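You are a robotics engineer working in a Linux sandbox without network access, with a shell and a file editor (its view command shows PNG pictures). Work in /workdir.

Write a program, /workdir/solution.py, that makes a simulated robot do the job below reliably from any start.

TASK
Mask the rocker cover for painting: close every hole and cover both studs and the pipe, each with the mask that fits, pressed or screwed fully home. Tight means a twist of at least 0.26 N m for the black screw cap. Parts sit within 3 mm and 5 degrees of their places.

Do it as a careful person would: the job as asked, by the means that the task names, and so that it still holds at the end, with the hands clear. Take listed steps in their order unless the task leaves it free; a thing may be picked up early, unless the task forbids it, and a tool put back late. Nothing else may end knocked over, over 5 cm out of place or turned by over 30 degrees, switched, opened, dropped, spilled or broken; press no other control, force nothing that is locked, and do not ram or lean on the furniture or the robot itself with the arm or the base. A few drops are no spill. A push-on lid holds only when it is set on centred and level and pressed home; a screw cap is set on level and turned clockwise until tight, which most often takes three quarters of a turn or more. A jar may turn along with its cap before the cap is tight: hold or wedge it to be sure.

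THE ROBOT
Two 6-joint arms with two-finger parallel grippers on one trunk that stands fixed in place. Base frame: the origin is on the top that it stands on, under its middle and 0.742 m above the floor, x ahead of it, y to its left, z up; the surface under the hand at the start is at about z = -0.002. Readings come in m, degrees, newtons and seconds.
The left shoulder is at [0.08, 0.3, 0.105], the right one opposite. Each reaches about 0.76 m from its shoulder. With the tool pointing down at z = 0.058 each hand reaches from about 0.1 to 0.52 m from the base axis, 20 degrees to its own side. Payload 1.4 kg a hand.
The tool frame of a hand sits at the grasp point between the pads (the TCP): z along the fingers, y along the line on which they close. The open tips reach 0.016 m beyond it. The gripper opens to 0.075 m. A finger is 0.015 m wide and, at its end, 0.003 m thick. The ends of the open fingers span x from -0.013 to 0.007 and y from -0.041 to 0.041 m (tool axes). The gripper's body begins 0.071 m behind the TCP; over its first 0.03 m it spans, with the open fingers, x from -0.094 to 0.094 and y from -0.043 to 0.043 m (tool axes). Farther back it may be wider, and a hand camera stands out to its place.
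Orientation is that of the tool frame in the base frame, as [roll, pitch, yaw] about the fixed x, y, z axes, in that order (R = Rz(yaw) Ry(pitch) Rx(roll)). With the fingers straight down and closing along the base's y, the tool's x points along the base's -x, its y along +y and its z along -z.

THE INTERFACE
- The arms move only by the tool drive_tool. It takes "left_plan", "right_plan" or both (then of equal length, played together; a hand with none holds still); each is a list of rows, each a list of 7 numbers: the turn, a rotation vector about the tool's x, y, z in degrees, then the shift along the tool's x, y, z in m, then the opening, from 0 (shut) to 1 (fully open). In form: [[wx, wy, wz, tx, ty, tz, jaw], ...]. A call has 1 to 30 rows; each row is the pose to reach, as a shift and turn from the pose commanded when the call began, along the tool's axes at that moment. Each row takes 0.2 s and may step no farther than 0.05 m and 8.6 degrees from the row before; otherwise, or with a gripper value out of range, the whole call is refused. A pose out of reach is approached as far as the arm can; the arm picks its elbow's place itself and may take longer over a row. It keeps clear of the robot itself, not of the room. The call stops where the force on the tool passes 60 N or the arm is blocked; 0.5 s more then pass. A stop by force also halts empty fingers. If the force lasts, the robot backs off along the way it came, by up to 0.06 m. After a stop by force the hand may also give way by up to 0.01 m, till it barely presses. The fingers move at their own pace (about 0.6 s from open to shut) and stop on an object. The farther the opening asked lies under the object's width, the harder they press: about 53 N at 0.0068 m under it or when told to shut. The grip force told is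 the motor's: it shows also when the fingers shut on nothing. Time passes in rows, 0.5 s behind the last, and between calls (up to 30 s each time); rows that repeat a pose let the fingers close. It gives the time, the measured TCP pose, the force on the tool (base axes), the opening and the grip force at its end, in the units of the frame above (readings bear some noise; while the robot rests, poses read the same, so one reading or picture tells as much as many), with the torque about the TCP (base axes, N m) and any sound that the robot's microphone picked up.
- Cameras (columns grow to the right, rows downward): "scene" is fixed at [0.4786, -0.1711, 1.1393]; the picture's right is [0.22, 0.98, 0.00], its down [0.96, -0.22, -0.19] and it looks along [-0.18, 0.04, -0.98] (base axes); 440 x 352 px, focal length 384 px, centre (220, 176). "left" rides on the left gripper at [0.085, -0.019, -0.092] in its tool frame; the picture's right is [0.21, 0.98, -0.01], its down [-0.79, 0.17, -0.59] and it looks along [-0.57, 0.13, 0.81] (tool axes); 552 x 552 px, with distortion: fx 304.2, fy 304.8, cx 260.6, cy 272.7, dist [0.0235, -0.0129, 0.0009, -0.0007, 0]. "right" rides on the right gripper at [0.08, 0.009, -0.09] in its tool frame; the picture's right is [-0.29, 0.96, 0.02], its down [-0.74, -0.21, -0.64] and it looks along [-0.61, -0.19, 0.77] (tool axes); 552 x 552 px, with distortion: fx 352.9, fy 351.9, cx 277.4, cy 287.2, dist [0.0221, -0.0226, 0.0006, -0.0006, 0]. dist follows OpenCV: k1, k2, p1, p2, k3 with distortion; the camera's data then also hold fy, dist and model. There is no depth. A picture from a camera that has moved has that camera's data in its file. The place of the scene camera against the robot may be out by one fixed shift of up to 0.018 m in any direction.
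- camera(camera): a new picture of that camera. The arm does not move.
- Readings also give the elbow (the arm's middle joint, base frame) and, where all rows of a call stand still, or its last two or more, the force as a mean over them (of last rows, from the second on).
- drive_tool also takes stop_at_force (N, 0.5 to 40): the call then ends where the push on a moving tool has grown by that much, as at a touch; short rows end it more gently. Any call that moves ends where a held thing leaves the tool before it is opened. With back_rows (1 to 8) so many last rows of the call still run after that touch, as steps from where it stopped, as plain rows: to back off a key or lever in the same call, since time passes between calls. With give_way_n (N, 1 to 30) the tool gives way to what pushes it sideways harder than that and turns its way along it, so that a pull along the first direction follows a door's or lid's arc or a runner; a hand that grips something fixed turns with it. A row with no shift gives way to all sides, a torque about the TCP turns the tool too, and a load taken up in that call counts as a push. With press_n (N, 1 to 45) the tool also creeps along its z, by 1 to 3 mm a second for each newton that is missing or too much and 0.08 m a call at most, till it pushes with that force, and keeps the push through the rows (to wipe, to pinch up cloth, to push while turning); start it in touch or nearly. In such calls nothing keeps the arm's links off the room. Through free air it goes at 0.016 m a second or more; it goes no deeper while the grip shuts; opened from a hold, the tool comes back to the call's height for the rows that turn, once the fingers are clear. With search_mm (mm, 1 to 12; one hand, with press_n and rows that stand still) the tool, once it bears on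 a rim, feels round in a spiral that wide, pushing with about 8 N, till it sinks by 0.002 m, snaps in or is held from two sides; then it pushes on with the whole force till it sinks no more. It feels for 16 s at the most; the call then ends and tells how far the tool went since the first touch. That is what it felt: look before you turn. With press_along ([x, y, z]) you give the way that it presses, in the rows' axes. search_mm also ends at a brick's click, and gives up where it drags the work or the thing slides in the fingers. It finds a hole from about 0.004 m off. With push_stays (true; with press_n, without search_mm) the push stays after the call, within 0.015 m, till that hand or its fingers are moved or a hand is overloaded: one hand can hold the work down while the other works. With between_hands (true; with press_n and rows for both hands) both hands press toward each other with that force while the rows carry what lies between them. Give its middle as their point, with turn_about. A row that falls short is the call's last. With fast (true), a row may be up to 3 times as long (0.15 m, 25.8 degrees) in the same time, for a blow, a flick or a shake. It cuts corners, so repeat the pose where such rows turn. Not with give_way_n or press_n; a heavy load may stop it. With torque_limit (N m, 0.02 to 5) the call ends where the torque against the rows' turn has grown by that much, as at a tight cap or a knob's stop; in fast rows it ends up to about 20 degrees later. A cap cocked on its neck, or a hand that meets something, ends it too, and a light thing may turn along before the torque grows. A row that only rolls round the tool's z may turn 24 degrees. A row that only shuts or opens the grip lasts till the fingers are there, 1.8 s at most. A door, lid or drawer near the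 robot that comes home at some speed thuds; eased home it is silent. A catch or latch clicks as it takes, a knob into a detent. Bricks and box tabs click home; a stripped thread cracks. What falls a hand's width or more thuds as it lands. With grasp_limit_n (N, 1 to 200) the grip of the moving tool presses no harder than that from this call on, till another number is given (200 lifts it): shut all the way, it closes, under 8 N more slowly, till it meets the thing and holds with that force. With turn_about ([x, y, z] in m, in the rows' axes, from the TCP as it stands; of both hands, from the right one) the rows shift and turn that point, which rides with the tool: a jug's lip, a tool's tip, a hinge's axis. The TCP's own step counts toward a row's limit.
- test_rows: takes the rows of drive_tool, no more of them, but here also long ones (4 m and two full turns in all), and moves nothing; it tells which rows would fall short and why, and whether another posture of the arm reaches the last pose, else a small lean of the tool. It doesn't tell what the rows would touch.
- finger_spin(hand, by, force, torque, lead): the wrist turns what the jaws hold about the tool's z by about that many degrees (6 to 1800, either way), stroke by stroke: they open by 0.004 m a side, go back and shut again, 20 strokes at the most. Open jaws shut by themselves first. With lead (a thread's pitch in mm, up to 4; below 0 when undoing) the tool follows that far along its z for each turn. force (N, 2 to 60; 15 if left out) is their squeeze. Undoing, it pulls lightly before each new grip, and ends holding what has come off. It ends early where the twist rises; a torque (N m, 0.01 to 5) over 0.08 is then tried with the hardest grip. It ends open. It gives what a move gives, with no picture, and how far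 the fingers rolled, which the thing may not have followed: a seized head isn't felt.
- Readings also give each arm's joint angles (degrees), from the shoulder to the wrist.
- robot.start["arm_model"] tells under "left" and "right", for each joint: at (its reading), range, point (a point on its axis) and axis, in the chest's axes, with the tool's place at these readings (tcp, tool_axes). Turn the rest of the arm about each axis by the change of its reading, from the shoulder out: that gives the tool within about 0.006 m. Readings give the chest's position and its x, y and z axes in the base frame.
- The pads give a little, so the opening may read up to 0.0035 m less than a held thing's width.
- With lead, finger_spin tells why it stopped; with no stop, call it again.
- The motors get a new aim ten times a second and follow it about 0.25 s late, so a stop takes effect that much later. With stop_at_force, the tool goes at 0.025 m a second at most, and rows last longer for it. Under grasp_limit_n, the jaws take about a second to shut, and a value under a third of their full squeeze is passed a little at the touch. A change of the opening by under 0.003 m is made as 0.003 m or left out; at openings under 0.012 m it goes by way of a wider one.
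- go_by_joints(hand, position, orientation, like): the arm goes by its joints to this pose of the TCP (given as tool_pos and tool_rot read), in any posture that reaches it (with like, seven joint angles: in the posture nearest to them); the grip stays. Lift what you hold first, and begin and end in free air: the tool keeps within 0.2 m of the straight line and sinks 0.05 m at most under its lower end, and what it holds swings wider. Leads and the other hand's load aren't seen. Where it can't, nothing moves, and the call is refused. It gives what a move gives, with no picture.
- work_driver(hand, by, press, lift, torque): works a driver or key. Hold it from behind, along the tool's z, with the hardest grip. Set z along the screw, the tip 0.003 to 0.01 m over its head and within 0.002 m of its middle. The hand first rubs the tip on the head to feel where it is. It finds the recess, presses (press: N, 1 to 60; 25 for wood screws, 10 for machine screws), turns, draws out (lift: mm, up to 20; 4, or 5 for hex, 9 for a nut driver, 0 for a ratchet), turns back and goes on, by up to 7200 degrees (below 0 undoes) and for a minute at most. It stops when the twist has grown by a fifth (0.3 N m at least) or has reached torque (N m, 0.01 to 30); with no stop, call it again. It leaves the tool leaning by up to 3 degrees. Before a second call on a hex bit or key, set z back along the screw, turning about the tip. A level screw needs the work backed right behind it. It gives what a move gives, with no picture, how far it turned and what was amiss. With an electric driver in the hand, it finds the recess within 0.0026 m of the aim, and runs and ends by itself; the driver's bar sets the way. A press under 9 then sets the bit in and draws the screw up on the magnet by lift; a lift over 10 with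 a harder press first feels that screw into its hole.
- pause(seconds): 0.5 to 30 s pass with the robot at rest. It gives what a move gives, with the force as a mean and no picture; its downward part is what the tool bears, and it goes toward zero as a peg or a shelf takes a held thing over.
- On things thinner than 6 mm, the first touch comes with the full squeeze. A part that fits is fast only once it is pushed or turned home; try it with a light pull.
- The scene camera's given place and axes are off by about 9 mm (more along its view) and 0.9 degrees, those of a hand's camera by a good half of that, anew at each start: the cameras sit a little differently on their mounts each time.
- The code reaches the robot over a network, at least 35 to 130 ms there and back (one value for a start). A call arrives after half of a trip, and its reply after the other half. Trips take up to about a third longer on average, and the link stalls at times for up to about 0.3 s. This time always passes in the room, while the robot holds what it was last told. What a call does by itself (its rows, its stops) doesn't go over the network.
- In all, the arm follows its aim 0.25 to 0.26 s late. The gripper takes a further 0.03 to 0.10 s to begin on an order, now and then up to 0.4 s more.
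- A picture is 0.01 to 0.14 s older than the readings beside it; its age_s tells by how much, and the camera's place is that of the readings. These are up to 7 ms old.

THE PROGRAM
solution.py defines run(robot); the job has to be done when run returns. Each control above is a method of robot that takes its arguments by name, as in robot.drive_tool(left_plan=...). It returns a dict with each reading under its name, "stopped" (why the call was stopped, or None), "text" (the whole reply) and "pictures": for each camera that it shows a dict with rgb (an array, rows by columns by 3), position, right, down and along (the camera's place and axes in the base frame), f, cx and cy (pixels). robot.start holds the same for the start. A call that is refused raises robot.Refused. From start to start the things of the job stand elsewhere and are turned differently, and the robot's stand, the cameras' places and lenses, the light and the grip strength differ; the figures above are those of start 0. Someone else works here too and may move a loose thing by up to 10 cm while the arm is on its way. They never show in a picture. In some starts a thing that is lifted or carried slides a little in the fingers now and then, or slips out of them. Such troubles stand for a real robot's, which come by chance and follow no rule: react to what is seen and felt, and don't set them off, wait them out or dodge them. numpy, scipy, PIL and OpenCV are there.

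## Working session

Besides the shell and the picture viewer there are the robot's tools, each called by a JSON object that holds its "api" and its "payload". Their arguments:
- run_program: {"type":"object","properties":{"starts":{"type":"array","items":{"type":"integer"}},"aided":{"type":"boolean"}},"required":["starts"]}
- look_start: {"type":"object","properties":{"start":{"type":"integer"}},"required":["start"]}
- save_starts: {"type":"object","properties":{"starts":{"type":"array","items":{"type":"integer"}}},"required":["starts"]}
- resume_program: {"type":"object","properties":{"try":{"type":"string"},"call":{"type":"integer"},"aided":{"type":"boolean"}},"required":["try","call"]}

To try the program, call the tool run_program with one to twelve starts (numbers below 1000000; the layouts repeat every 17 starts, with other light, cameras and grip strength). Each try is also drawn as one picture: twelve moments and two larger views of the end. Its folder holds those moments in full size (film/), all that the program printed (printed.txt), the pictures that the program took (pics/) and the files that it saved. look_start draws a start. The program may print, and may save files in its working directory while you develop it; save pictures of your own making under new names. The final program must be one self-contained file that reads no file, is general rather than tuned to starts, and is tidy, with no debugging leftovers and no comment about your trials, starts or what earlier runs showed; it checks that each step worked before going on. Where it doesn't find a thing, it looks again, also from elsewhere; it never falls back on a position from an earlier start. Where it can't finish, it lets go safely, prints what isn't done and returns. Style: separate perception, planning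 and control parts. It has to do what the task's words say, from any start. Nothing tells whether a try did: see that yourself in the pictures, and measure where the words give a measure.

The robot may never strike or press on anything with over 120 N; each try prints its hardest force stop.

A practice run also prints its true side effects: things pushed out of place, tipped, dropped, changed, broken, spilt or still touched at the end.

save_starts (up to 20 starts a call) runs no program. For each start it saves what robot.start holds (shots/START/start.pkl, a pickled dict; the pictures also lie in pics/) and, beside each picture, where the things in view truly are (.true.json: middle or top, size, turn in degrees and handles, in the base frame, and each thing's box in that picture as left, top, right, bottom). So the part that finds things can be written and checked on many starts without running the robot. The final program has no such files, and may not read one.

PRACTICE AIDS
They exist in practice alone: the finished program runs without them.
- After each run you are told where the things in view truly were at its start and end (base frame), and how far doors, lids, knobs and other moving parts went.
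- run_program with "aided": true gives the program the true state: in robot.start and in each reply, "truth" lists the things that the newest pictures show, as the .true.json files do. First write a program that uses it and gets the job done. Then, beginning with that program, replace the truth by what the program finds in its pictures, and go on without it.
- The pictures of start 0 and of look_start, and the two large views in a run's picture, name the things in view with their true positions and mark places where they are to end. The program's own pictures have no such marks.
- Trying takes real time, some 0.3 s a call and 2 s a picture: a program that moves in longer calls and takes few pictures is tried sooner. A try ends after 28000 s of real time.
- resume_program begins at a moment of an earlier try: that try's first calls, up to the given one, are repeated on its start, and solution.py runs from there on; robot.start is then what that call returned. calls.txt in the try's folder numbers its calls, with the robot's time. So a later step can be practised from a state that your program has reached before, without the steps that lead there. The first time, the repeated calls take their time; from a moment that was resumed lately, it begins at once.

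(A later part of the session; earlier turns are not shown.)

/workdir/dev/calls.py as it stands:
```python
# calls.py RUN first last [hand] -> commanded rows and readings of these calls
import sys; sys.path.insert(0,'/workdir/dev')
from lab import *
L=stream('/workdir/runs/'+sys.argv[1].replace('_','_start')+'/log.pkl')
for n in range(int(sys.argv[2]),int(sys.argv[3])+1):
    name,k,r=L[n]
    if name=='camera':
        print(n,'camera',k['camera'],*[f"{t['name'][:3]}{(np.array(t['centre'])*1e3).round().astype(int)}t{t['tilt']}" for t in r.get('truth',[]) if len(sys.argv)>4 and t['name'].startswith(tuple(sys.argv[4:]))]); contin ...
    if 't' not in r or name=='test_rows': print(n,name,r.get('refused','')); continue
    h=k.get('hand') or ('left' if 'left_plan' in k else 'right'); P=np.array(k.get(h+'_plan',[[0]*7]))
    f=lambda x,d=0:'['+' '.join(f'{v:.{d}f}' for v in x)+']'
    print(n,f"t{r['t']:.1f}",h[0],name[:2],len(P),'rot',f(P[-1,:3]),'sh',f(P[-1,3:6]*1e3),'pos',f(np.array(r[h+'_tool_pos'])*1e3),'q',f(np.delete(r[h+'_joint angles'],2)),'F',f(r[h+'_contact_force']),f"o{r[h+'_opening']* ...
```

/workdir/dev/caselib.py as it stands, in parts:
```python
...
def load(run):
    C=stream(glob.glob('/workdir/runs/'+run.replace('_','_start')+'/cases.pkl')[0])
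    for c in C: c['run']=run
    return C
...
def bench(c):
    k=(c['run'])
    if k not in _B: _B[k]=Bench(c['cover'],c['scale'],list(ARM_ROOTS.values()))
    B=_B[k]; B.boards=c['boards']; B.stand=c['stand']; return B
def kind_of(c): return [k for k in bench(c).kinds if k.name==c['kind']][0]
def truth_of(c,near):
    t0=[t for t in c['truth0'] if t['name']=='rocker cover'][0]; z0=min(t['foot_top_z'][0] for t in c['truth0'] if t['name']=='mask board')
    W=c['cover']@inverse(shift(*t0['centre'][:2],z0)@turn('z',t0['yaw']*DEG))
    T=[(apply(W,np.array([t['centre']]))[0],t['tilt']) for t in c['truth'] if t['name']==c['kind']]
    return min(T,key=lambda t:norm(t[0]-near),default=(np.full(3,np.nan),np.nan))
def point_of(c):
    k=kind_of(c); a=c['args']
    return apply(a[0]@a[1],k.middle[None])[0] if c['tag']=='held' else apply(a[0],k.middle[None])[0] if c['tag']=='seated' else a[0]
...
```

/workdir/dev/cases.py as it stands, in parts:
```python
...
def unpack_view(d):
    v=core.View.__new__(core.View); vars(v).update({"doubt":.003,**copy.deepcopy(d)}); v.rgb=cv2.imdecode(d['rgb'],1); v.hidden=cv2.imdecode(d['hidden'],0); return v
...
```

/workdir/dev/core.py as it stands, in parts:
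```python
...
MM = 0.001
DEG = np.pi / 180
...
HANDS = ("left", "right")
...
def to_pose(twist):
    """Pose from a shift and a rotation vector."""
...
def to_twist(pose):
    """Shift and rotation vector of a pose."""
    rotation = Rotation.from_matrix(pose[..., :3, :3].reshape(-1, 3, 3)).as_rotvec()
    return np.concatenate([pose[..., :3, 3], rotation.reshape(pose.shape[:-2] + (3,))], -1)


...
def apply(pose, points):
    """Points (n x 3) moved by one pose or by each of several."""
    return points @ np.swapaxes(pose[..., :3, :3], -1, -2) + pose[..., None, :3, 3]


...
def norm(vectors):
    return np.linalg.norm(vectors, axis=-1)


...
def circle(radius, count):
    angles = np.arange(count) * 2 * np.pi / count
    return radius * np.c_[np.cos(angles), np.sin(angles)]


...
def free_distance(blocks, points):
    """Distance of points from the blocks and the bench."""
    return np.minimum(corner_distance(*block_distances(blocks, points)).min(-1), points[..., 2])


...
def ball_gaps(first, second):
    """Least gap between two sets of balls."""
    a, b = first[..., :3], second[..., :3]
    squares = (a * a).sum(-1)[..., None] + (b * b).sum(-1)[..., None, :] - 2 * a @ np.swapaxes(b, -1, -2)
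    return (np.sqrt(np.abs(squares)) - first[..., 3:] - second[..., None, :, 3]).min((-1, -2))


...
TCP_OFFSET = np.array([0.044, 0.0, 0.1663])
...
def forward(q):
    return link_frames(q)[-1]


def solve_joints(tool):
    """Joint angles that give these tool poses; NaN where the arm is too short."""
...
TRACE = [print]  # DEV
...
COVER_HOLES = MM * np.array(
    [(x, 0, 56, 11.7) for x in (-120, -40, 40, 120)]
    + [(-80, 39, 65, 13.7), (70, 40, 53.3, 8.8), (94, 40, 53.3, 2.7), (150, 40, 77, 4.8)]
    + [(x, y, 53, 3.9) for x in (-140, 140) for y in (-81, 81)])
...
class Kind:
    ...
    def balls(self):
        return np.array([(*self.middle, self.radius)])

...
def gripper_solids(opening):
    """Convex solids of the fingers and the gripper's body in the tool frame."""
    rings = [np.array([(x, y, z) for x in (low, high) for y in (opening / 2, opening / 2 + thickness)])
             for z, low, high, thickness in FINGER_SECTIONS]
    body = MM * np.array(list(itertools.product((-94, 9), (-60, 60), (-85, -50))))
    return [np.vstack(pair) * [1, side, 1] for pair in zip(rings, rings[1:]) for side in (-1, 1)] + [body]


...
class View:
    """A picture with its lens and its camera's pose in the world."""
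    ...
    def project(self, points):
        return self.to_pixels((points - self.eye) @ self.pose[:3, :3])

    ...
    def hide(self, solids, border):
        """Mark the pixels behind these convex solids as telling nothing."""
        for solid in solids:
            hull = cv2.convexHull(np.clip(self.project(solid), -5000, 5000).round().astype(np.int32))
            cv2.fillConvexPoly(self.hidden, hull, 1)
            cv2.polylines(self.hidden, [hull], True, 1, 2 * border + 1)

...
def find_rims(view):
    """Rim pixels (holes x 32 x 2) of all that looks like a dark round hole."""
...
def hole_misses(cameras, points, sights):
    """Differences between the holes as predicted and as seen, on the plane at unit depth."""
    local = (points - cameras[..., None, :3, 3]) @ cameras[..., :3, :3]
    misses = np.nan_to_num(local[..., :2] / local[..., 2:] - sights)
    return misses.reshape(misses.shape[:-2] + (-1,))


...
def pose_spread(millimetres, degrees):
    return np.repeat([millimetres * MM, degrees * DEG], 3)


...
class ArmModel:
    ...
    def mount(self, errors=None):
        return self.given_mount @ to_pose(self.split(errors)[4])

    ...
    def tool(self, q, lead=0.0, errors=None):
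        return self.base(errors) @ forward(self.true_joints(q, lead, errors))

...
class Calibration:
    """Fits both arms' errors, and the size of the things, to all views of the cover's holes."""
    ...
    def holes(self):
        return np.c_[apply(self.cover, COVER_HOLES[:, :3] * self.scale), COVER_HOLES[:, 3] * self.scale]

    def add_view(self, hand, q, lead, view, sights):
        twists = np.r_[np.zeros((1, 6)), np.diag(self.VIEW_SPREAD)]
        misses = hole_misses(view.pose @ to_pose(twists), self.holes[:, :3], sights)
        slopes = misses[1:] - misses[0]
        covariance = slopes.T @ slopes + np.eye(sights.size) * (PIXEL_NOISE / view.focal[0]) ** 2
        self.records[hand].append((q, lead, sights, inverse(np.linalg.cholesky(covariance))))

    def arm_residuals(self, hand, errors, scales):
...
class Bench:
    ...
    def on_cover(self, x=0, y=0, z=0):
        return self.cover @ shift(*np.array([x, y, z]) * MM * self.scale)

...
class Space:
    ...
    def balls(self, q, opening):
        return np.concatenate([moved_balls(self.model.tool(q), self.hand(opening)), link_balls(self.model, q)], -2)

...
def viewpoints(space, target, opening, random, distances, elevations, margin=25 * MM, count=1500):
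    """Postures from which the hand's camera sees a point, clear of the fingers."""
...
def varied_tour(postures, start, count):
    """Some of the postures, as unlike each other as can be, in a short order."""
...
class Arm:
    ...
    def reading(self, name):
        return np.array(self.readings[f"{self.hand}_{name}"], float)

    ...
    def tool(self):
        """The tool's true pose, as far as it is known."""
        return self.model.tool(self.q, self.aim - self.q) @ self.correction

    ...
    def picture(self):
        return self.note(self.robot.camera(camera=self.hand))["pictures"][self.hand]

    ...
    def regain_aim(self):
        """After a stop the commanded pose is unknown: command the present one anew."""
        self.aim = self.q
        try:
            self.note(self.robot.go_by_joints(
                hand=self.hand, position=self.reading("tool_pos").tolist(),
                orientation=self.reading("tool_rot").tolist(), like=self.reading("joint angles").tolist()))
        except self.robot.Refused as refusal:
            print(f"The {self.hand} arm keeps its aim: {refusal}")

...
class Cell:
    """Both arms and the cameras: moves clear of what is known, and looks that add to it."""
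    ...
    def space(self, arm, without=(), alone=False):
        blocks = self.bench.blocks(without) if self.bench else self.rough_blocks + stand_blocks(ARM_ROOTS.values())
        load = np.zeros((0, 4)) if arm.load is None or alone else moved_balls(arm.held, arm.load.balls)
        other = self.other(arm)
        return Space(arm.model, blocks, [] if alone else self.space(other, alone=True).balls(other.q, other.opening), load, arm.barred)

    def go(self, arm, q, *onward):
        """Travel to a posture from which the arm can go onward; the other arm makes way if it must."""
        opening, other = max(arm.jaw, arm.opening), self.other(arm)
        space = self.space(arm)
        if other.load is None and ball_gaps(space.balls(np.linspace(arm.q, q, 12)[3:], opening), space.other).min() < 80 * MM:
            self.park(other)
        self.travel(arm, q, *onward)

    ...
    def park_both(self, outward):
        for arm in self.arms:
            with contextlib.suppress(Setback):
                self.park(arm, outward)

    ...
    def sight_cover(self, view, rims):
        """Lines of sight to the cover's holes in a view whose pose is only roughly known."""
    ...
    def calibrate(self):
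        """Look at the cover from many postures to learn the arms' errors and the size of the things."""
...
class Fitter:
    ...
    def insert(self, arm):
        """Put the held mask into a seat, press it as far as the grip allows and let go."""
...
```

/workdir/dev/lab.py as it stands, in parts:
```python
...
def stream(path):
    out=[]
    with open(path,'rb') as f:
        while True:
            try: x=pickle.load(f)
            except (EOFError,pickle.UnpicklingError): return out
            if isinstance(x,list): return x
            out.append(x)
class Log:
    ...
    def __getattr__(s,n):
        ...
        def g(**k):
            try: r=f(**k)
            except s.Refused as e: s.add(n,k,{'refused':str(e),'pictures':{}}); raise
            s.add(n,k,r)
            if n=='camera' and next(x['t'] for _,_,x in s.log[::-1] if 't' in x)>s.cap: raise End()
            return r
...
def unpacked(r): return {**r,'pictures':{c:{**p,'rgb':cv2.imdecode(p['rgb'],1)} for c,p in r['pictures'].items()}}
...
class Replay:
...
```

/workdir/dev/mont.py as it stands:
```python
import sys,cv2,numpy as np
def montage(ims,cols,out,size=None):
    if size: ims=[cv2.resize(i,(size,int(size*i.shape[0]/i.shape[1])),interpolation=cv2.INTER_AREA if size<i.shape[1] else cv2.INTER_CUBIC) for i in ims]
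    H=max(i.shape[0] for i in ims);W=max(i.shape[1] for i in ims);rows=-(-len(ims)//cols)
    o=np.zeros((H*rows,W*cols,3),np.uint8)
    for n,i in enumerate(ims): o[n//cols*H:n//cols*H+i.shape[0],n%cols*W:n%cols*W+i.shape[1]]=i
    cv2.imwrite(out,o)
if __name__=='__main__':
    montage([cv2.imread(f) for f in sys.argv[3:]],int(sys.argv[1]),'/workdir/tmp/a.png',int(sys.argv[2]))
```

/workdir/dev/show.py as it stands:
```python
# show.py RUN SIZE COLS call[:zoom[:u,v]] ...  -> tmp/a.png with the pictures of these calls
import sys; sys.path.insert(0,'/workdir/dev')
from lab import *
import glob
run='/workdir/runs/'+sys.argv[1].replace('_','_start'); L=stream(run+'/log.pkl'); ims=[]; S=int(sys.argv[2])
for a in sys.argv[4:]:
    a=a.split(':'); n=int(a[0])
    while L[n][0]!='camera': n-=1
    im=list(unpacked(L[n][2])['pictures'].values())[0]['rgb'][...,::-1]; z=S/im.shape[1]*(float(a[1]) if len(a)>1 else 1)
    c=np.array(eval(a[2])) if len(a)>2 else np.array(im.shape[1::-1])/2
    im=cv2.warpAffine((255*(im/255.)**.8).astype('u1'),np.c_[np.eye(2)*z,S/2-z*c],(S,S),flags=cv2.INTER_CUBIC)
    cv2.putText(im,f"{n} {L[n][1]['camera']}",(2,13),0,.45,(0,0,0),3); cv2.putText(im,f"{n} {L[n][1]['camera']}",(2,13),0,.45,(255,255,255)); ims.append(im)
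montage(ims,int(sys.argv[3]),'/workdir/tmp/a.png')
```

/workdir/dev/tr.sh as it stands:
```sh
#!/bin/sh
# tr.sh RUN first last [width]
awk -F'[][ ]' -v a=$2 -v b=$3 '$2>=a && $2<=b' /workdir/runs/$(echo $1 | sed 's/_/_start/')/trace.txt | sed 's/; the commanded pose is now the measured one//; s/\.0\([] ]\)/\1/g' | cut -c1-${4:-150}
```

```bash
cd /workdir && for s in 0 1 2 3 4 5 6 7 8; do echo -n "$s: "; awk '/ next /{k=$4} / grip /{if(k=="red"||k=="green") printf "%s%s %s>%s/%s; ", substr(k,1,1), $1, $(NF-2), $(NF-1), $NF}' runs/024_start$s/trace.txt | cut -c1-260; echo; done; python dev/calls.py 024_3 430 436 red | cut -c1-140;  python dev/calls.py 024_3 512 518 gre | cut -c1-140; python - <<'E'
import sys; sys.path.insert(0,'/workdir/dev')
from lab import *
for run,a,b in (('3',430,436),('3',500,519),('0',458,465),('4',515,526)):
    L=stream(f'/workdir/runs/024_start{run}/log.pkl')
    print([(n,round(L[n][1][h+'_plan'][-1][6]*75,1),round(L[n][2][h+'_opening']*1e3,1),L[n][2][h+'_gripper_force']) for n in range(a,b) if L[n][0]=='drive_tool' for h in HANDS if h+'_plan' in L[n][1]])
E
```

```text
0: r[463 22.7>18.6/1.3; r[480 22.7>19.6/0.6; r[500 22.7>19.9/0.8; r[523 22.7>18.9/0.6; r[534 22.7>19.9/0; g[546 14>11.4/2.4; g[601 14>11.2/2.9; g[623 14>11.5/2.5; r[1020 22.7>18.6/0.4; r[1130 22.7>19.8/0.2; r[1213 22.7>19.6/0.6; 

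1: r[745 19.7>15.7/6.8; g[813 12.2>9.5/17.6; 

2: r[446 21.6>17.8/3.6; g[492 13.4>10.8/9; g[574 13.4>11.2/8.1; 

3: r[434 20.7>18.1/1.1; r[450 20.7>18.1/0.8; g[491 12.8>10.3/3.7; g[532 12.8>10.3/4.2; r[587 grip>it/['pick']; 

4: r[490 19.6>15.3/5.3; r[513 19.6>21.4/27.8; r[552 19.6>16.7/2.8; r[577 19.6>17.5/5.3; g[634 12.2>10.4/7; g[749 12.2>10.5/7.7; 

5: r[439 22.1>19.7/4.8; g[488 13.7>12.2/7; g[513 13.7>11.8/6.3; g[529 13.7>12.2/6.8; g[559 13.7>12.5/7.8; g[600 13.7>12.5/7.4; 

6: r[428 20.8>18/1.8; g[468 12.9>10.9/6.5; g[515 12.9>10.9/5.8; 

7: g[564 13.3>10.6/3.5; 

8: r[240 20.1>17.1/1; g[319 12.5>9.8/5.3; g[379 12.5>10.1/4.4; g[962 12.5>10.1/4.5; 

430 t531.4 l dr 4 rot [-1 -2 1] sh [-9 0 14] pos [478 435 61] q [-16 40 64 69 84 -38] F [2 0 1] o35.1  
431 t532.8 l dr 4 rot [0 0 -1] sh [-0 -1 21] pos [481 434 49] q [-16 40 66 66 84 -38] F [-1 -0 1] o35.1  
432 t534.2 l dr 4 rot [-1 -1 0] sh [-5 3 -4] pos [482 435 48] q [-16 41 66 65 84 -38] F [-3 -1 0] o35.1  
433 t535.5 l dr 4 rot [1 1 -0] sh [4 -4 -1] pos [482 433 47] q [-16 41 66 66 84 -38] F [-3 -0 -1] o35.1  
434 t537.7 l dr 5 rot [0 0 0] sh [0 0 -0] pos [482 433 48] q [-16 41 66 66 84 -38] F [-1 -0 0] o18.1  
435 t539.5 l dr 6 rot [-0 -0 0] sh [-8 -1 -49] pos [480 432 91] q [-16 41 56 76 84 -38] F [-4 -1 -1] o18.1  
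436 t541.7 l dr 5 rot [0 0 0] sh [0 0 0] pos [480 433 91] q [-16 41 56 76 84 -38] F [0 0 0] o35.1  
512 t630.0 r dr 6 rot [3 -12 -19] sh [16 8 2] pos [402 -207 70] q [15 11 104 45 89 -4] F [3 0 1] o55.1  
513 camera right gre[ 415 -204   25]t0 gre[422 180  59]t0
514 t632.5 r dr 5 rot [0 2 -1] sh [4 -0 25] pos [408 -207 55] q [16 13 106 42 90 -5] F [0 -0 2] o27.0  
515 t633.8 r dr 4 rot [0 -0 -0] sh [-0 0 18] pos [414 -205 37] q [16 16 107 39 90 -5] F [1 -0 2] o27.0  
516 t634.9 r dr 5 rot [-0 0 0] sh [0 0 -0] pos [415 -205 37] q [16 16 107 39 90 -5] F [0 0 1] o8.1  stopped in row 3 (right hand): the held 
517 t636.3 l go 1 rot [0 0 0] sh [0 0 0] pos [422 182 105] q [18 26 75 70 91 2] F [-0 -0 -0] o27.0  
518 t637.6 r go 1 rot [0 0 0] sh [0 0 0] pos [415 -205 37] q [16 16 107 39 90 -5] F [-0 0 0] o10.3  
[(430, 34.7, 35.1, 0.1), (431, 34.7, 35.1, 0.0), (432, 34.7, 35.1, 0.1), (433, 34.7, 35.1, 0.0), (434, 17.7, 18.1, 1.1), (435, 17.7, 18.1, 0.4)]
[(500, 9.8, 12.2, 13.2), (502, 9.8, 12.2, 13.3), (503, 9.8, 12.2, 13.3), (504, 9.8, 12.2, 13.1), (505, 26.8, 27.0, 0.0), (506, 26.8, 27.0, 0.0), (509, 75.0, 75.1, 0.1), (512, 55.0, 55.1, 0.0), (514, 26.8, 27.0, 0.1), (515, 26.8, 27.0, 0.0), (516, 9.8, 8.1, 12.2)]
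[(459, 55.0, 55.0, 0.1), (461, 36.7, 37.0, 0.0), (462, 36.7, 37.0, 0.0), (463, 19.7, 18.6, 1.3), (464, 19.7, 18.4, 0.6)]
[(515, 33.6, 19.4, 0.2), (517, 16.6, 26.5, 57.1), (520, 33.6, 33.8, 0.1), (522, 16.6, 16.7, 0.1), (524, 55.0, 54.7, 0.1), (525, 55.0, 54.7, 0.1)]
```

```bash
cd /workdir && for s in 0 1 2 4 5 6 8; do grep -B3 -E "SETBACK (yellow|blue) bung the fingers" runs/024_start$s/trace.txt | grep -E "plan |grip |examine" | sed 's/ t[0-9]*\]/]/; s/examine #//; s/ov //' | tr '\n' ' ' | sed "s/\[[0-9]*\] plan/\n$s plan/g" | head -7 | cut -c1-200; done; echo; grep -h "stopped None" runs/024_start*/trace.txt | cut -c1-330 | head -4
```

```text
[730] grip [-4.2 9.5 1.5] 12.9 0 37.4 

1 plan right 0.762 0 28 20 [4 43 67 54 2 11] [513] 54 blue [529.9 -277.5 18.3] tilt 1 0.96/1.59 0 [526] grip [0.5 2.2 1.2] 14 23.3 58.3 
1 plan right 0.813 0 28 20 [-42 49 56 58 -1 -1] [566] 62 blue [418.5 -659.5 19.5] tilt 0 0.97/1.56 0 [580] grip [-0.1 -2.7 -0.0] 14 24.1 58 
1 plan right 0.714 0 28 10 [5 54 46 74 -4 -21] [588] 64 blue [524.2 -269.4 19.4] tilt 0 0.97/1.55 0 [599] grip [0.1 0.1 0.3] 14 26.1 58.2 [915] grip [0.6 -0.7 -1.3] 11.2 15.5 58.1 [935] grip [-0.8 -0.
1 plan right 10.1 0 25.2 90 [9 -4 140 63 3 22] [1014] 125 yellow [144.5 -285.9 5.6] tilt 100 0.97/1.46 0 [1027] grip [-3.9 1.5 7.1] 11.2 14.2 58.2 
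1 plan right 3.82 1 21 90 [-39 10 118 46 2 -22] [1549] 246 yellow [239.2 -520.3 8.8] tilt 100 0.95/1.44 0 [1562] grip [-5.5 -2.1 2.3] 7.02 14 58.4 
[665] grip [-2.8 -8.3 2.3] 12.4 0 44 
[926] grip [-0.8 0.0 0.6] 11.2 13.8 58.1 [999] grip [-0.3 -0.5 -0.0] 7.01 13.8 58 [1019] grip [0.5 0.3 -0.1] 7.01 13.8 58.1 
[816] grip [1.2 -0.4 -2.6] 12.6 15.8 51.8 

6 plan left 3.2 1 21.4 30 [-30 44 66 46 20 44] [858] 114 yellow [490.1 -1.8 16.8] tilt 179 0.96/1.54 0 [865] grip [-0.4 -0.3 -0.6] 7.42 14.6 50.9 

8 plan right 2.26 0 25.5 20 [-63 30 83 68 2 -1] [762] 103 yellow [188.0 -601.8 26.2] tilt 29 0.99/1.31 21.1 [767] grip [-0.5 0.7 2.1] 11.5 0 40 
8 plan right 4.19 0 25.5 40 [-58 22 94 56 12 4] [778] 106 yellow [188.0 -601.8 24.6] tilt 36 0.96/1.36 21.1 [784] grip [-0.3 -0.1 0.1] 11.5 0 39.7 

[766 t999] stopped None ["right hand out of reach, approached as far as the arm can: row 1 (row 1: the arm would meet the robot's body; short by 0.004 m and 1.0 degrees)"]
[1050 t1388] stopped None ["right hand out of reach, approached as far as the arm can: row 13 (row 13: the arm would meet the robot's body; short by 0.023 m and 5.0 degrees)"]
[1074 t1422] stopped None ["right hand out of reach, approached as far as the arm can: row 12 (row 12: the arm would meet the robot's body; short by 0.01 m and 2.0 degrees)"]
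[1168 t1520] stopped None ['right hand out of reach, approached as far as the arm can: row 9 (row 9: the arm would meet the other arm; short by 0.007 m and 1.0 degrees)']
```

```bash
cd /workdir && sh dev/tr.sh 024_7 590 725 150 | head -32
```

```text
[591 t781] seated #74 green tilt 0 ov 0.97/1.38 [0.1 0 1.1]
[595] press 13/1.05 20/-0.74/snap
[600 t792] seated #75 green tilt 0 ov 0.98/1.40 [0.1 0 -0.6]
[600 t792] next green stud cap [309.3 183.3 34.6] 0.212 2
[600 t792] SETBACK green stud cap no free way ['pick', 'go_viewing', 'go', 'travel']
[600 t792] SETBACK green stud cap no free way ['pick', 'go_viewing', 'go', 'travel']
[600 t792] SETBACK green stud cap no free way ['pick', 'go_viewing', 'go', 'travel']
[600 t792] SETBACK green stud cap no free way ['pick', 'go_viewing', 'go', 'travel']
[600 t792] SETBACK green stud cap no free way ['pick', 'go_viewing', 'go', 'travel']
[600 t792] SETBACK green stud cap no free way ['pick', 'go_viewing', 'go', 'travel']
[600 t792] SETBACK green stud cap no free way ['pick', 'go_viewing', 'go', 'travel']
[600 t792] SETBACK green stud cap no free way ['pick', 'go_viewing', 'go', 'travel']
[600 t792] SETBACK green stud cap no free way ['pick', 'go_viewing', 'go', 'travel']
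[600 t792] SETBACK green stud cap no free way ['pick', 'go_viewing', 'go', 'travel']
[600 t792] next yellow bung [473.3 -349.1 12] 0.0586 1
[603 t801] examine #76 yellow [470.2 -353.6 7.5] tilt 99 ov 0.94/1.44 0
[603 t801] plan right 8.13 0 26.3 100 [-11 44 66 63 -3 19]
[606 t804] examine #77 yellow [470.9 -351.8 7.3] tilt 99 ov 0.94/1.44 0
[616 t818] grip [0.6 -0.1 0.1] 12.3 10.1 56.2
[618 t820] held #78 yellow tilt 98 ov 0.90/1.26 [-0.1 -0.2 -0.1 -0 -1.1 -0.3]
[621 t828] SETBACK yellow bung no free way ['advance', 'hand_over', 'approach', 'go', 'travel']
[622 t828] held #79 yellow tilt 115 ov 0.96/1.28 [0.2 -0 0 -0.1 0.6 0.3]
[624 t832] SETBACK yellow bung no free way ['advance', 'hand_over', 'approach', 'go', 'travel']
[625 t832] held #80 yellow tilt 96 ov 0.96/1.27 [0.1 0.1 -0.3 -0 -0 -0.3]
[628 t842] SETBACK yellow bung no free way ['advance', 'hand_over', 'approach', 'go', 'travel']
[629 t842] held #81 yellow tilt 114 ov 0.92/1.19 [-0.3 -0.1 0.2 -0 -0.6 0.1]
[631 t847] SETBACK yellow bung no free way ['advance', 'hand_over', 'approach', 'go', 'travel']
[632 t847] held #82 yellow tilt 107 ov 0.96/1.21 [0.1 -0 0.2 -0.1 0.5 -0.2]
[634 t852] SETBACK yellow bung no free way ['advance', 'hand_over', 'approach', 'go', 'travel']
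[635 t852] held #83 yellow tilt 86 ov 0.96/1.24 [-0.2 0.1 0.3 -0.2 0.1 -0.3]
[637 t859] SETBACK yellow bung no free way ['advance', 'hand_over', 'approach', 'go', 'travel']
[638 t859] held #84 yellow tilt 127 ov 0.97/1.33 [0.2 -0 -0.3 0.1 0.3 0.4]
```

```bash
cd /workdir && sh dev/tr.sh 024_7 338 500 135 | grep -v "examine\|held\|no free way\|seated\|entry\|press" | uniq -f3 | head -30; cat > dev/rp.py <<'E'
# replay a run up to a call; gives the Cell
import sys; sys.path.insert(0,'/workdir/dev')
from lab import *
import core
def replay(run,upto):
    TRACE[0]=lambda *a:0; core.print=lambda *a:0; S={}; init=core.Cell.__init__
    def init2(C,*a): init(C,*a); S['C']=C
    core.Cell.__init__=init2
    try: core.run(Replay(run.replace('_','_start'),upto))
    except End as e: print('ended',e); S['C'].tb=e.__traceback__
    return S['C']
E
cat > tmp/t.py <<'E'
import sys; sys.path.insert(0,'/workdir/dev')
from rp import *
C=replay('024_7',600); a=C.arms[0]; print(a.q/DEG,a.aim/DEG,a.tool[:3,3],a.jaw,a.opening,a.load)
sp=C.space(a); b=sp.balls(a.q,.075); print((free_distance(sp.blocks,b)-b[:,3]).min(),ball_gaps(b[:-10],b[-10:-5]),ball_gaps(b,sp.other))
pickle.dump((sp,a.q),open('/workdir/tmp/stuck.pkl','wb'))
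E
python tmp/t.py
```

```text
[338 t419] next blue bung [53.3 -127.3 12] 0.0908 1
[343 t428] plan right 2.44 0 29.4 -20 [129 -30 153 50 48 93]
[344 t428] test row 10: the arm would meet the robot's body; short by 0.002 m and 3 degre
[345 t428] test row 14: the arm would meet the robot's body; short by 0.036 m and 1 degre
[346 t428] test row 9: the arm would meet the robot's body; short by 0.003 m and 5 degree
[347 t428] test row 9: the arm would meet the robot's body; short by 0.004 m and 1 degree
[348 t428] test row 14: the arm would meet the robot's body; short by 0.004 m and 1 degre
[349 t428] test row 11: the arm would meet the robot's body; short by 0.036 m and 2 degre
[350 t428] test row 11: the arm would meet the robot's body; short by 0.004 m and 1 degre
[351 t428] test row 18: the arm would meet the robot's body; short by 0.034 m and 1 degre
[354 t432] plan right 2.55 0 29.4 40 [137 -13 149 54 26 -85]
[355 t432] test row 24: the arm would meet the robot's body; short by 0.025 m and 0 degre
[356 t432] test row 25: the arm would meet the robot's body; short by 0.024 m and 0 degre
[357 t432] test row 15: the arm would meet the robot's body; short by 0.023 m and 4 degre
[358 t432] test row 16: the arm would meet the robot's body; short by 0.021 m and 3 degre
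[359 t432] test row 18: the arm would meet the robot's body; short by 0.022 m and 3 degre
[360 t432] test row 17: the arm would meet the robot's body; short by 0.021 m and 3 degre
[361 t432] test row 16: the arm would meet the robot's body; short by 0.025 m and 4 degre
[362 t432] test row 16: the arm would meet the robot's body; short by 0.025 m and 1 degre
[365 t437] plan right 3.07 0 29.4 50 [127 -37 156 47 17 -87]
[366 t437] test row 8: the arm would meet the robot's body; short by 0.002 m and 4 degree
[367 t437] test row 10: the arm would meet the robot's body; short by 0.003 m and 8 degre
[368 t437] test row 9: the arm would meet the robot's body; short by 0.009 m and 9 degree
[369 t437] test row 27: the arm would meet the robot's body; short by 0.011 m and 288 deg
[374 t449] stopped None ["right hand out of reach, approached as far as the arm can: row 1 (row 1: the arm would meet the robot's body;
[376 t450] SETBACK blue bung the arm fell short ['pick', 'close_on', 'reach', 'travel', 'command']
[377 t452] next blue bung [129.3 -570.5 12] 0.138 1
[381 t458] plan right 0.511 0 29.4 0 [-74 14 106 55 1 -2]
[388 t471] grip [-0 0.5 1.8] 15.4 12.9 55.7
[413 t503] next blue bung [54.7 -120.4 14.9] 0.0908 2
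ended (601, 'test_rows')
[166.62 -24.94  79.7  189.54   1.11 179.71] [ 168.37  -24.94   79.7   189.54   -0.37 -179.58] [0.17 0.29 0.39] 0.075 0.0552 None
0.07029688537120819 0.01086081522654421 0.48417588993056276
```

```bash
cd /workdir && sh dev/tr.sh 024_1 335 530 125 | grep -v held | cut -c1-125 | awk 'NR<14 || NR>21' | head -26; python dev/calls.py 024_1 513 527 blue | cut -c1-130 | awk 'NR<5||NR>11'
```

```text
[340 t400] entry [0 0] [-1.3 0 -0.4] 9.3 true 0.066 1
[348 t408] entry [1 0] [-1.6 0.5 -0.2] 7.8 true 0.066 0
[362 t422] entry [-1 0] [1.5 -0.7 0] 7.3 true 0.066 1
[373 t432] entry [0 1] [-2 0.5 -0.4] 10.5 true 0.066 0
[381 t440] entry [0 -1] [0.7 -1.7 -0.2] 10.2 true 0.067 1
[394 t453] entry [2 0] [-1.5 0.1 -0.5] 8 true 0.066 1
[404 t463] entry [-2 0] [1.5 0.6 -0.1] 10.2 true 0.067 1
[411 t470] entry [1.2 1] [-2.4 1.2 -0.4] 8.7 true 0.066 1
[419 t478] entry [-1.2 -1] [2.2 -1.4 -0.3] 6.6 true 0.067 2
[426 t484] entry [1.2 -1] [-1.8 -0.3 -0.7] 7.6 true 0.067 1
[434 t492] entry [-1.2 1] [1.4 0.7 0] 7.3 true 0.067 2
[446 t504] entry [3 0] [-0.8 0.3 -0.7] 8.6 true 0.066 1
[454 t512] entry [-3 0] [2.7 -1 -0] 7.7 true 0.067 2
[510 t588] examine #53 blue [530.3 -276.7 16.6] tilt 1 ov 0.96/1.60 0
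[510 t588] plan right 0.762 0 28 20 [4 43 67 54 2 11]
[513 t592] examine #54 blue [529.9 -277.5 18.3] tilt 1 ov 0.96/1.59 0
[526 t609] grip [0.5 2.2 1.2] 14 23.3 58.3
[528 t612] SETBACK blue bung the fingers did not close on it as planned ['pick', 'close_on']
[528 t612] next blue bung [461.4 131.4 12] 0.0244 1
513 camera right blu[ 328 -205   52]t1 blu[449 143  14]t0 blu[ 528 -261   14]t0 blu[ 418 -643   14]t0
514 t595.1 r dr 5 rot [1 0 1] sh [5 -3 23] pos [520 -263 43] q [5 40 68 57 93 12] F [1 0 1] o27.9  
515 t596.7 r dr 4 rot [0 0 0] sh [-1 1 18] pos [525 -266 28] q [4 42 68 55 93 12] F [-0 1 1] o27.9  
516 t598.1 r dr 4 rot [-1 0 0] sh [1 4 1] pos [525 -265 28] q [4 42 68 55 93 12] F [-2 1 2] o28.1  
524 t606.2 r dr 2 rot [-0 0 0] sh [0 1 -0] pos [526 -266 26] q [4 42 69 54 92 12] F [-1 -1 2] o28.1  
525 t607.2 r dr 2 rot [0 -0 0] sh [-0 -0 0] pos [526 -266 26] q [4 42 69 54 92 12] F [-2 -1 3] o28.1  
526 t609.0 r dr 5 rot [-0 -0 0] sh [0 0 0] pos [526 -265 26] q [4 42 69 54 92 12] F [-1 -0 6] o23.3  
527 t610.7 r dr 5 rot [-0 -0 0] sh [0 0 0] pos [526 -264 25] q [4 42 69 54 92 12] F [-1 0 1] o30.3  
```

```bash
cd /workdir && sh dev/tr.sh 024_1 300 335 135 | tail -11; sh dev/tr.sh 024_1 455 508 110 | grep -v held | head; python - <<'E'
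import sys; sys.path.insert(0,'/workdir/dev')
from caselib import *
for s in range(9):
    with open(f'/workdir/runs/024_start{s}/cases.pkl','rb') as f: c=pickle.load(f)
    print(s,round(c['scale'],3),round([t for t in c['truth0'] if t['name']=='rocker cover'][0]['size'][0]/c['scale'],4),end='; ')
E
python dev/calls.py 024_1 339 340 blue rock; python dev/show.py 024_1 400 3 340:2.5:275,290 513:2:275,260 504:2.5:275,260
```

```text
[306 t362] seated #13 black tilt 2 ov 0.91/1.45 [-0.2 -0.2 -1.1]
[306 t362] next blue bung [499.1 -102.7 12] 0.00906 1
[309 t365] examine #14 blue [497.5 -103.4 19.4] tilt 1 ov 0.96/1.58 0
[309 t365] plan right -0.226 0 28 20 [24 44 66 54 -3 -4]
[312 t368] examine #15 blue [498.3 -105.1 20.3] tilt 1 ov 0.96/1.58 0
[318 t378] grip [0.4 -0.4 3.9] 14 12.3 57.9
[320 t379] held #16 blue tilt 1 ov 0.92/1.29 [-1.1 -0.2 0 -0.4 1.1 -0]
[323 t383] held #17 blue tilt 0 ov 0.94/1.31 [-0.1 -0.1 0.2 -0.1 0.2 0.1]
[328 t388] held #18 blue tilt 1 ov 0.94/1.25 [-0 0 0.2 0 -0 -0.1]
[328 t388] entry [0 0] [0.5 -2.4 1.9] 12.2 true 0.066 1
[330 t390] held #19 blue tilt 2 ov 0.97/1.30 [0 0 -0.6 -0.2 1.2 0.1]
[456 t514] SETBACK blue bung it does not find its seat ['advance', 'insert', 'feel_in']
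[469 t527] entry [0 0] [-1.8 -2.5 -4.2] 7.4 true 0.067 1
[470] press 6/10.7 12/10.6 20/10.6 27/6.3 34/5.9 41/5.6 48/5.4 48/5.3 20/7.7 27/5.7 34/5.6 41/5.6 48/5.2 48/5.
[495 t567] entry [0 0] [1.6 0.6 -10.9] 8.7 true 0.057 3
[496] press 6/3.6 12/3.3 20/2.5 27/-2.5
[500 t576] stopped stopped in row 2 (right hand): the force on the tool passed its limit at 60 N (the readings
[507 t584] seated #52 blue tilt 0 ov 0.98/1.46 [-0.1 -0.1 -0.4]
[507 t584] next blue bung [536.5 -276.4 12] 0.0226 1
0 1.079 0.3892; 1 0.936 0.3879; 2 1.029 0.3896; 3 0.986 0.3893; 4 0.935 0.3894; 5 1.052 0.3898; 6 0.99 0.388; 7 1.026 0.3897; 8 0.958 0.3905; 339 t400.0 r dr 2 rot [0 1 -0] sh [2 -0 5] pos [335 -281 79] q [4 -2 116 52 90 2] F [-2 -1 9] o12.3  
340 camera right blu[ 336 -279   66]t1 blu[449 143  14]t0 blu[ 528 -261   14]t0 blu[ 418 -643   14]t0 roc[ 319 -169   37]t0
```

View /workdir/tmp/a.png

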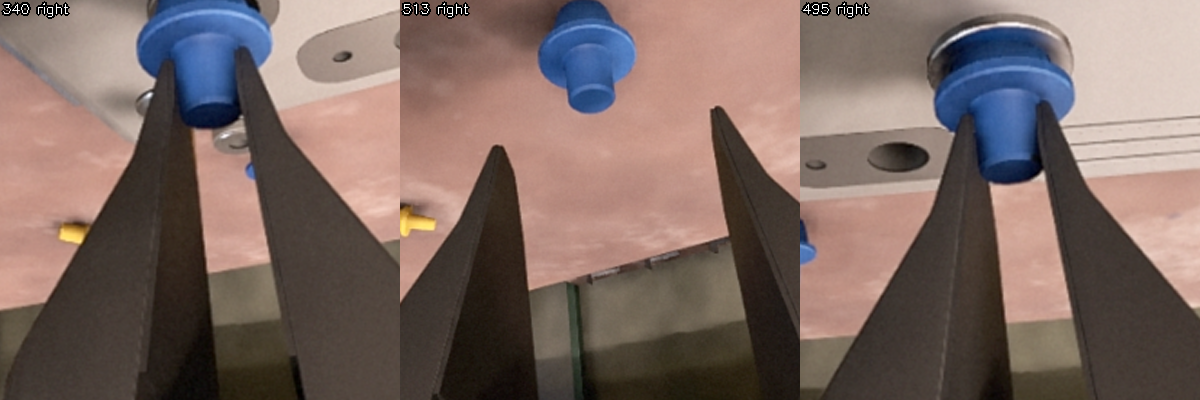

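```bash
cd /workdir && cat > tmp/t.py <<'E'
import sys; sys.path.insert(0,'/workdir/dev')
from caselib import *
from rp import replay
ims=[]
for c in load('024_1'):
    if c['call'] in (323,340):
        v=cases.unpack_view(c['view']); im=v.rgb[...,::-1].copy()
        for h in COVER_HOLES*c['scale']:
            for p in v.project(apply(c['cover'],h[:3]+np.c_[circle(h[3],16),np.zeros(16)])): cv2.circle(im,tuple(np.clip(p,-99,999).round().astype(int).tolist()),1,(0,255,0),-1)
        k=kind_of(c); a=c['args']
        for p in v.project(apply(a[0]@a[1],k.points)): im[int(p[1]),int(p[0])]=(0,0,255)
        ims.append(im[:330]); print(c['call'],(point_of(c)-truth_of(c,point_of(c))[0])/MM,v.slack,v.eye,a[1][:3,3])
print({t['name']:t['size'] for t in c['truth0']})
cv2.imwrite('tmp/a.png',np.hstack(ims))
C=replay('024_1',323)
for a in C.arms: print(len(C.calibration.records[a.hand]),a.model.errors.round(1),a.hand in C.calibration.fingertips, C.calibration.arm_residuals(a.hand,a.model.errors[None],np.array([C.calibration.scale]))[0][-4:])
E
python tmp/t.py
```

```text
323 [7.69 0.18 2.  ] 5e-05 [ 0.23 -0.28  0.16] [ 0.01 -0.    0.04]
340 [11.84  0.37  0.02] 5e-05 [ 0.23 -0.28  0.15] [ 0.01 -0.    0.04]
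{'blue bung': [0.03, 0.03, 0.033], 'yellow bung': [0.016, 0.016, 0.031], 'red pipe cap': [0.02, 0.02, 0.025], 'black screw cap': [0.039, 0.039, 0.029], 'orange sensor mask': [0.048, 0.026, 0.03], 'mask board': [0.14, 0.158, 0.02], 'rocker cover': [0.363, 0.169, 0.065], 'green stud cap': [0.012, 0.012, 0.02]}
ended (324, 'drive_tool')
16 [ 1.2 -0.6  0.1 -0.5 -1.1 -0.1 -0.   1.1 -0.3  0.7  1.1  1.6  0.  -0.8 -1.1 -1.   0.7  0.  -1.4  0.1  0.2 -0.  -0.6 -0.6 -1.7  0.4  2.3 -0.1 -0.1 -0.1] True [-0.35 -0.11  0.6  -0.89]
18 [-1.1 -0.8 -0.1 -0.4 -0.9 -0.1 -0.  -0.4 -1.3 -1.1  0.  -0.8  0.  -0.1 -2.2 -1.5  1.7  0.  -0.2 -0.4  0.4 -0.3 -2.3 -0.6 -0.6 -0.3  0.7  0.2 -0.2  0.3] True [-2.31  5.17  2.8   2.97]
```

View /workdir/tmp/a.png

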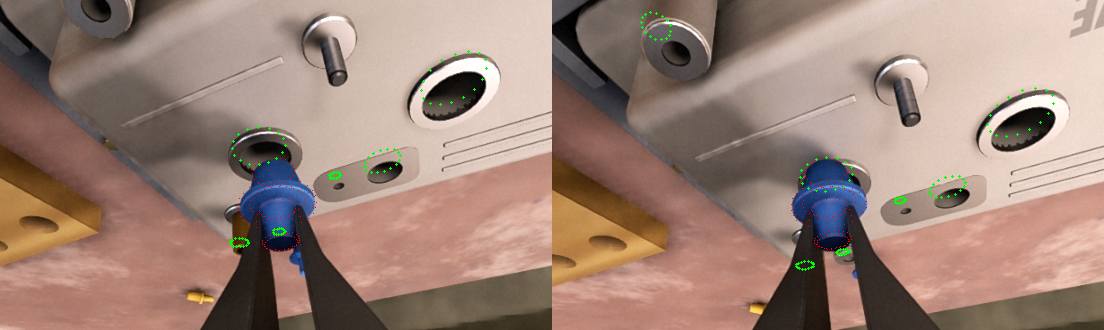

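```bash
cd /workdir && cat > tmp/t.py <<'E'
import sys; sys.path.insert(0,'/workdir/dev')
from caselib import *
from rp import replay
C=replay('024_1',323); K=C.calibration; a=C.arms[1]; M=a.model
pickle.dump((K,a.q,a.aim,a.correction),open('tmp/cal.pkl','wb'))
for q,lead,s,w in K.records['right']:
    m=hole_misses(M.tool(q,lead)@M.mount(),K.holes[:,:3],s)
    print((q/DEG).round().astype(int),''.join('%x'%i for i in np.flatnonzero(np.isfinite(s[:,0]))),round(abs(m).max()*350,1),round(norm(w@m),1))
print(a.q/DEG,(a.aim-a.q)/DEG,to_twist(a.correction)/pose_spread(1,1))
E
python tmp/t.py; sh dev/tr.sh 024_1 60 300 110 | grep -v "screw\|held" | head -14
```

```text
ended (324, 'drive_tool')
[-14  10  92  85 -29  44] 2356ab 2.9 5.0
[ 47 -17 100  78  25  15] 01249 4.4 6.1
[-48 -24 132  83 -51  71] 01235678ab 2.3 4.0
[ 26 -10 102  81  20 110] 23567ab 1.0 4.4
[ 45  12  89  83  17 -77] 01249 0.7 2.0
[  0 -17  95  84 -25 -90] 012489 1.7 5.7
[ 82 -30 144  49  61 -69] 0124589 13.2 17.4
[ 89 -31 141  69  56 -60] 0124589 7.1 13.9
[  33    5   91   84    0 -108] 012489 3.2 5.7
[-19   2  94  85 -31  -8] 23567ab 5.1 7.5
[-58 -49 140  76 -61  46] 2567 7.8 13.3
[ 20 -23 113  74  10 110] 2367a 1.4 3.0
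[ 41  27  77  82  -1 -52] 08 1.2 2.5
[ 41  24  80  82  -1 -62] 18 1.4 1.4
[ 41  26  77  82  -1 -55] 08 0.7 1.2
[ 41  26  77  83  -1 -57] 018 0.9 1.4
[ 41  25  78  82  -1 -58] 018 1.8 2.2
[ 39  28  68  87   0 -33] 09 1.6 2.0
[  4.19  -1.3  113.56  52.62  -0.18   2.31] [-0.66 -1.46  0.96 -0.27  0.62  0.26] [0. 0. 0. 0. 0. 0.]
[111 t135] examine #0 black [129.5 70.8 14.8] tilt 2 ov 0.94/1.61 0
[111 t135] plan left -0.0841 0 24.3 20 [-72 -8 132 49 17 69]
[115 t142] examine #1 black [131.7 70.6 13.8] tilt 2 ov 0.94/1.56 0
[121 t151] grip [0 1.1 -0.1] 10.3 10.3 58.3
[134 t165] entry [0 4] [6.5 -1.4 -1.1] 5.3 true 0.073 2
[143 t175] entry [0 0] [0.5 -1 -6.1] 4.2 true 0.069 0
[147 t180] seated #7 black tilt 2 ov 0.86/1.26 [-0.2 -0.3 4.2]
[153 t191] seated #8 black tilt 2 ov 0.81/1.32 [0.1 -0.4 4.7]
[183 t227] seated #9 black tilt 3 ov 0.78/1.28 [0.2 -0.4 4]
[213 t262] seated #10 black tilt 3 ov 0.79/1.31 [-0 -0.5 2.6]
[246 t301] seated #11 black tilt 3 ov 0.83/1.32 [0.1 -0.5 0.9]
[284 t340] seated #12 black tilt 3 ov 0.83/1.33 [0 -0.5 -0.3]
```

```bash
cd /workdir && cat > dev/recs.py <<'E'
# all hole sightings of a logged run, with a wide gate -> tmp/recs_RUN.pkl
import sys; sys.path.insert(0,'/workdir/dev')
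from lab import *
for run in sys.argv[1:]:
    d='/workdir/runs/'+run.replace('_','_start'); L=stream(d+'/log.pkl'); c=pickle.load(open(d+'/cases.pkl','rb'))
    class F:
        start=unpacked(L[0][2])
        def camera(s,camera): return {'pictures':s.start['pictures']}
    C=Cell(F()); K=C.calibration=Calibration({a.hand:a.model for a in C.arms},c['cover'],c['scale']); A={a.hand:a for a in C.arms}; info={h:[] for h in HANDS}
    for n,(name,k,r) in enumerate(L):
        if 't' in r: C.arms[0].readings.update(r)
        if name=='drive_tool' and 't' in r:
            for h in HANDS:
                if h+'_plan' in k: p=np.array(k[h+'_plan'][-1]); A[h].aim=solve_joints(forward(A[h].aim)@to_pose(np.r_[p[3:6],p[:3]*DEG]))
        if name=='go_by_joints': A[k['hand']].aim=A[k['hand']].q
        if name=='camera' and k['camera'] in A:
            a=A[k['camera']]
            if abs(a.aim-a.q).max()>2*DEG or (K.records[a.hand] and abs(K.records[a.hand][-1][0]-a.q).max()<9*DEG): continue
            v=View(unpacked(r)['pictures'][a.hand]); v.hide([apply(a.read_pose,s) for s in gripper_solids(a.opening)],6)
            s=C.sight_cover(v,find_rims(v))
            if s is not None: K.add_view(a.hand,a.q,a.aim-a.q,v,s); info[a.hand].append((n,v.pose))
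    pickle.dump((K,info),open(f'/workdir/tmp/recs_{run}.pkl','wb')); print(run,[len(x) for x in info.values()])
E
(python dev/recs.py 024_0 024_1 024_2 024_3 023_13 &  python dev/recs.py 024_4 024_5 024_6 024_7 024_8 023_16; wait) 2>&1 | tr '\n' ' '; python - <<'E'
import pickle,numpy as np
np.set_printoptions(precision=4,suppress=True)
for s in (1,6):
    m=pickle.load(open(f'/workdir/shots/{s}/start.pkl','rb'))['arm_model']['right']
    print(str(m)[:900])
E
```

```text
024_0 [14, 12] 024_1 [9, 14] 024_2 [11, 11] 024_3 [16, 12] 023_13 [12, 14] 024_4 [12, 14] 024_5 [12, 14] 024_6 [13, 12] 024_7 [10, 36] 024_8 [12, 12] 023_16 [14, 16] {'at': [-58.75, 2.1, 0.0, 102.74, 76.24, 90.4, -58.42], 'range': [[-148.0, 173.0], [-88.0, 118.0], [0.0, 0.0], [2.0, 175.0], [-88.0, 88.0], [2.0, 178.0], [-118.0, 118.0]], 'point': [[0.06, -0.3, -0.0409], [0.0704, -0.3171, 0.0], [0.0704, -0.3171, 0.0], [0.0754, -0.3254, 0.2639], [0.2062, -0.541, 0.2591], [0.226, -0.5736, 0.1844], [0.2049, -0.5394, 0.1498]], 'axis': [[0.0, 0.0, 1.0], [0.8549, 0.5187, 0.0], [0.0, 0.0, 0.0], [0.8549, 0.5187, 0.0], [0.8549, 0.5187, 0.0], [-0.5186, 0.8548, 0.0188], [-0.0157, 0.0125, -0.9998]], 'slides': [False, False, False, False, False, False, False], 'tcp': [0.1589, -0.5375, 0.0196], 'tool_axes': [[-0.9999, 0.0056, 0.0157], [0.0058, 0.9999, 0.0124], [-0.0157, 0.0125, -0.9998]]}
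{'at': [0.53, 25.07, 0.0, 73.81, 81.59, 89.42, 0.75], 'range': [[-148.0, 173.0], [-88.0, 118.0], [0.0, 0.0], [2.0, 175.0], [-88.0, 88.0], [2.0, 178.0], [-118.0, 118.0]], 'point': [[0.06, -0.3, -0.0409], [0.08, -0.2998, 0.0], [0.08, -0.2998, 0.0], [0.1919, -0.2987, 0.2392], [0.4432, -0.2964, 0.2606], [0.4821, -0.2961, 0.1863], [0.4423, -0.2961, 0.1513]], 'axis': [[0.0, 0.0, 1.0], [-0.0093, 1.0, 0.0], [0.0, 0.0, 0.0], [-0.0093, 1.0, 0.0], [-0.0093, 1.0, 0.0], [-0.9999, -0.0093, 0.0083], [-0.0084, 0.01, -0.9999]], 'slides': [False, False, False, False, False, False, False], 'tcp': [0.3972, -0.2946, 0.0207], 'tool_axes': [[-1.0, 0.0037, 0.0084], [0.0038, 0.9999, 0.01], [-0.0084, 0.01, -0.9999]]}
```

```bash
cd /workdir && cat > solution.py <<'E'
import sys; sys.path.insert(0,'/workdir/dev')
from lab import *
def run(robot):
    TRACE[0]=lambda *a:0
    C=Cell(robot); C.calibrate(); K=C.calibration; info={h:[None]*len(K.records[h]) for h in HANDS}
    for a in C.arms:
        for rep in range(5):
            p=C.bench.on_cover(C.random.uniform(-60,60),0,80)[:3,3]
            Q=viewpoints(C.space(a),p,.075,C.random,(.14,.28),(25,88),25*MM)
            Q=Q[(forward(Q)[:,:3,3]-forward(Q)[:,:3,:3]@TCP_OFFSET)[:,:2].__pow__(2).sum(1)>.05**2]
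            for q in varied_tour(Q[:60],a.q,12):
                with contextlib.suppress(Setback):
                    C.go(a,q); v=View(a.picture()); s=C.sight_cover(v,find_rims(v))
                    if s is not None: K.add_view(a.hand,a.q,a.aim-a.q,v,s); info[a.hand].append((v.pose,a.reading('contact_force')))
        C.park_both(80)
    pickle.dump((K,info),open('recs.pkl','wb'))
E
```

```text
(no output)
```

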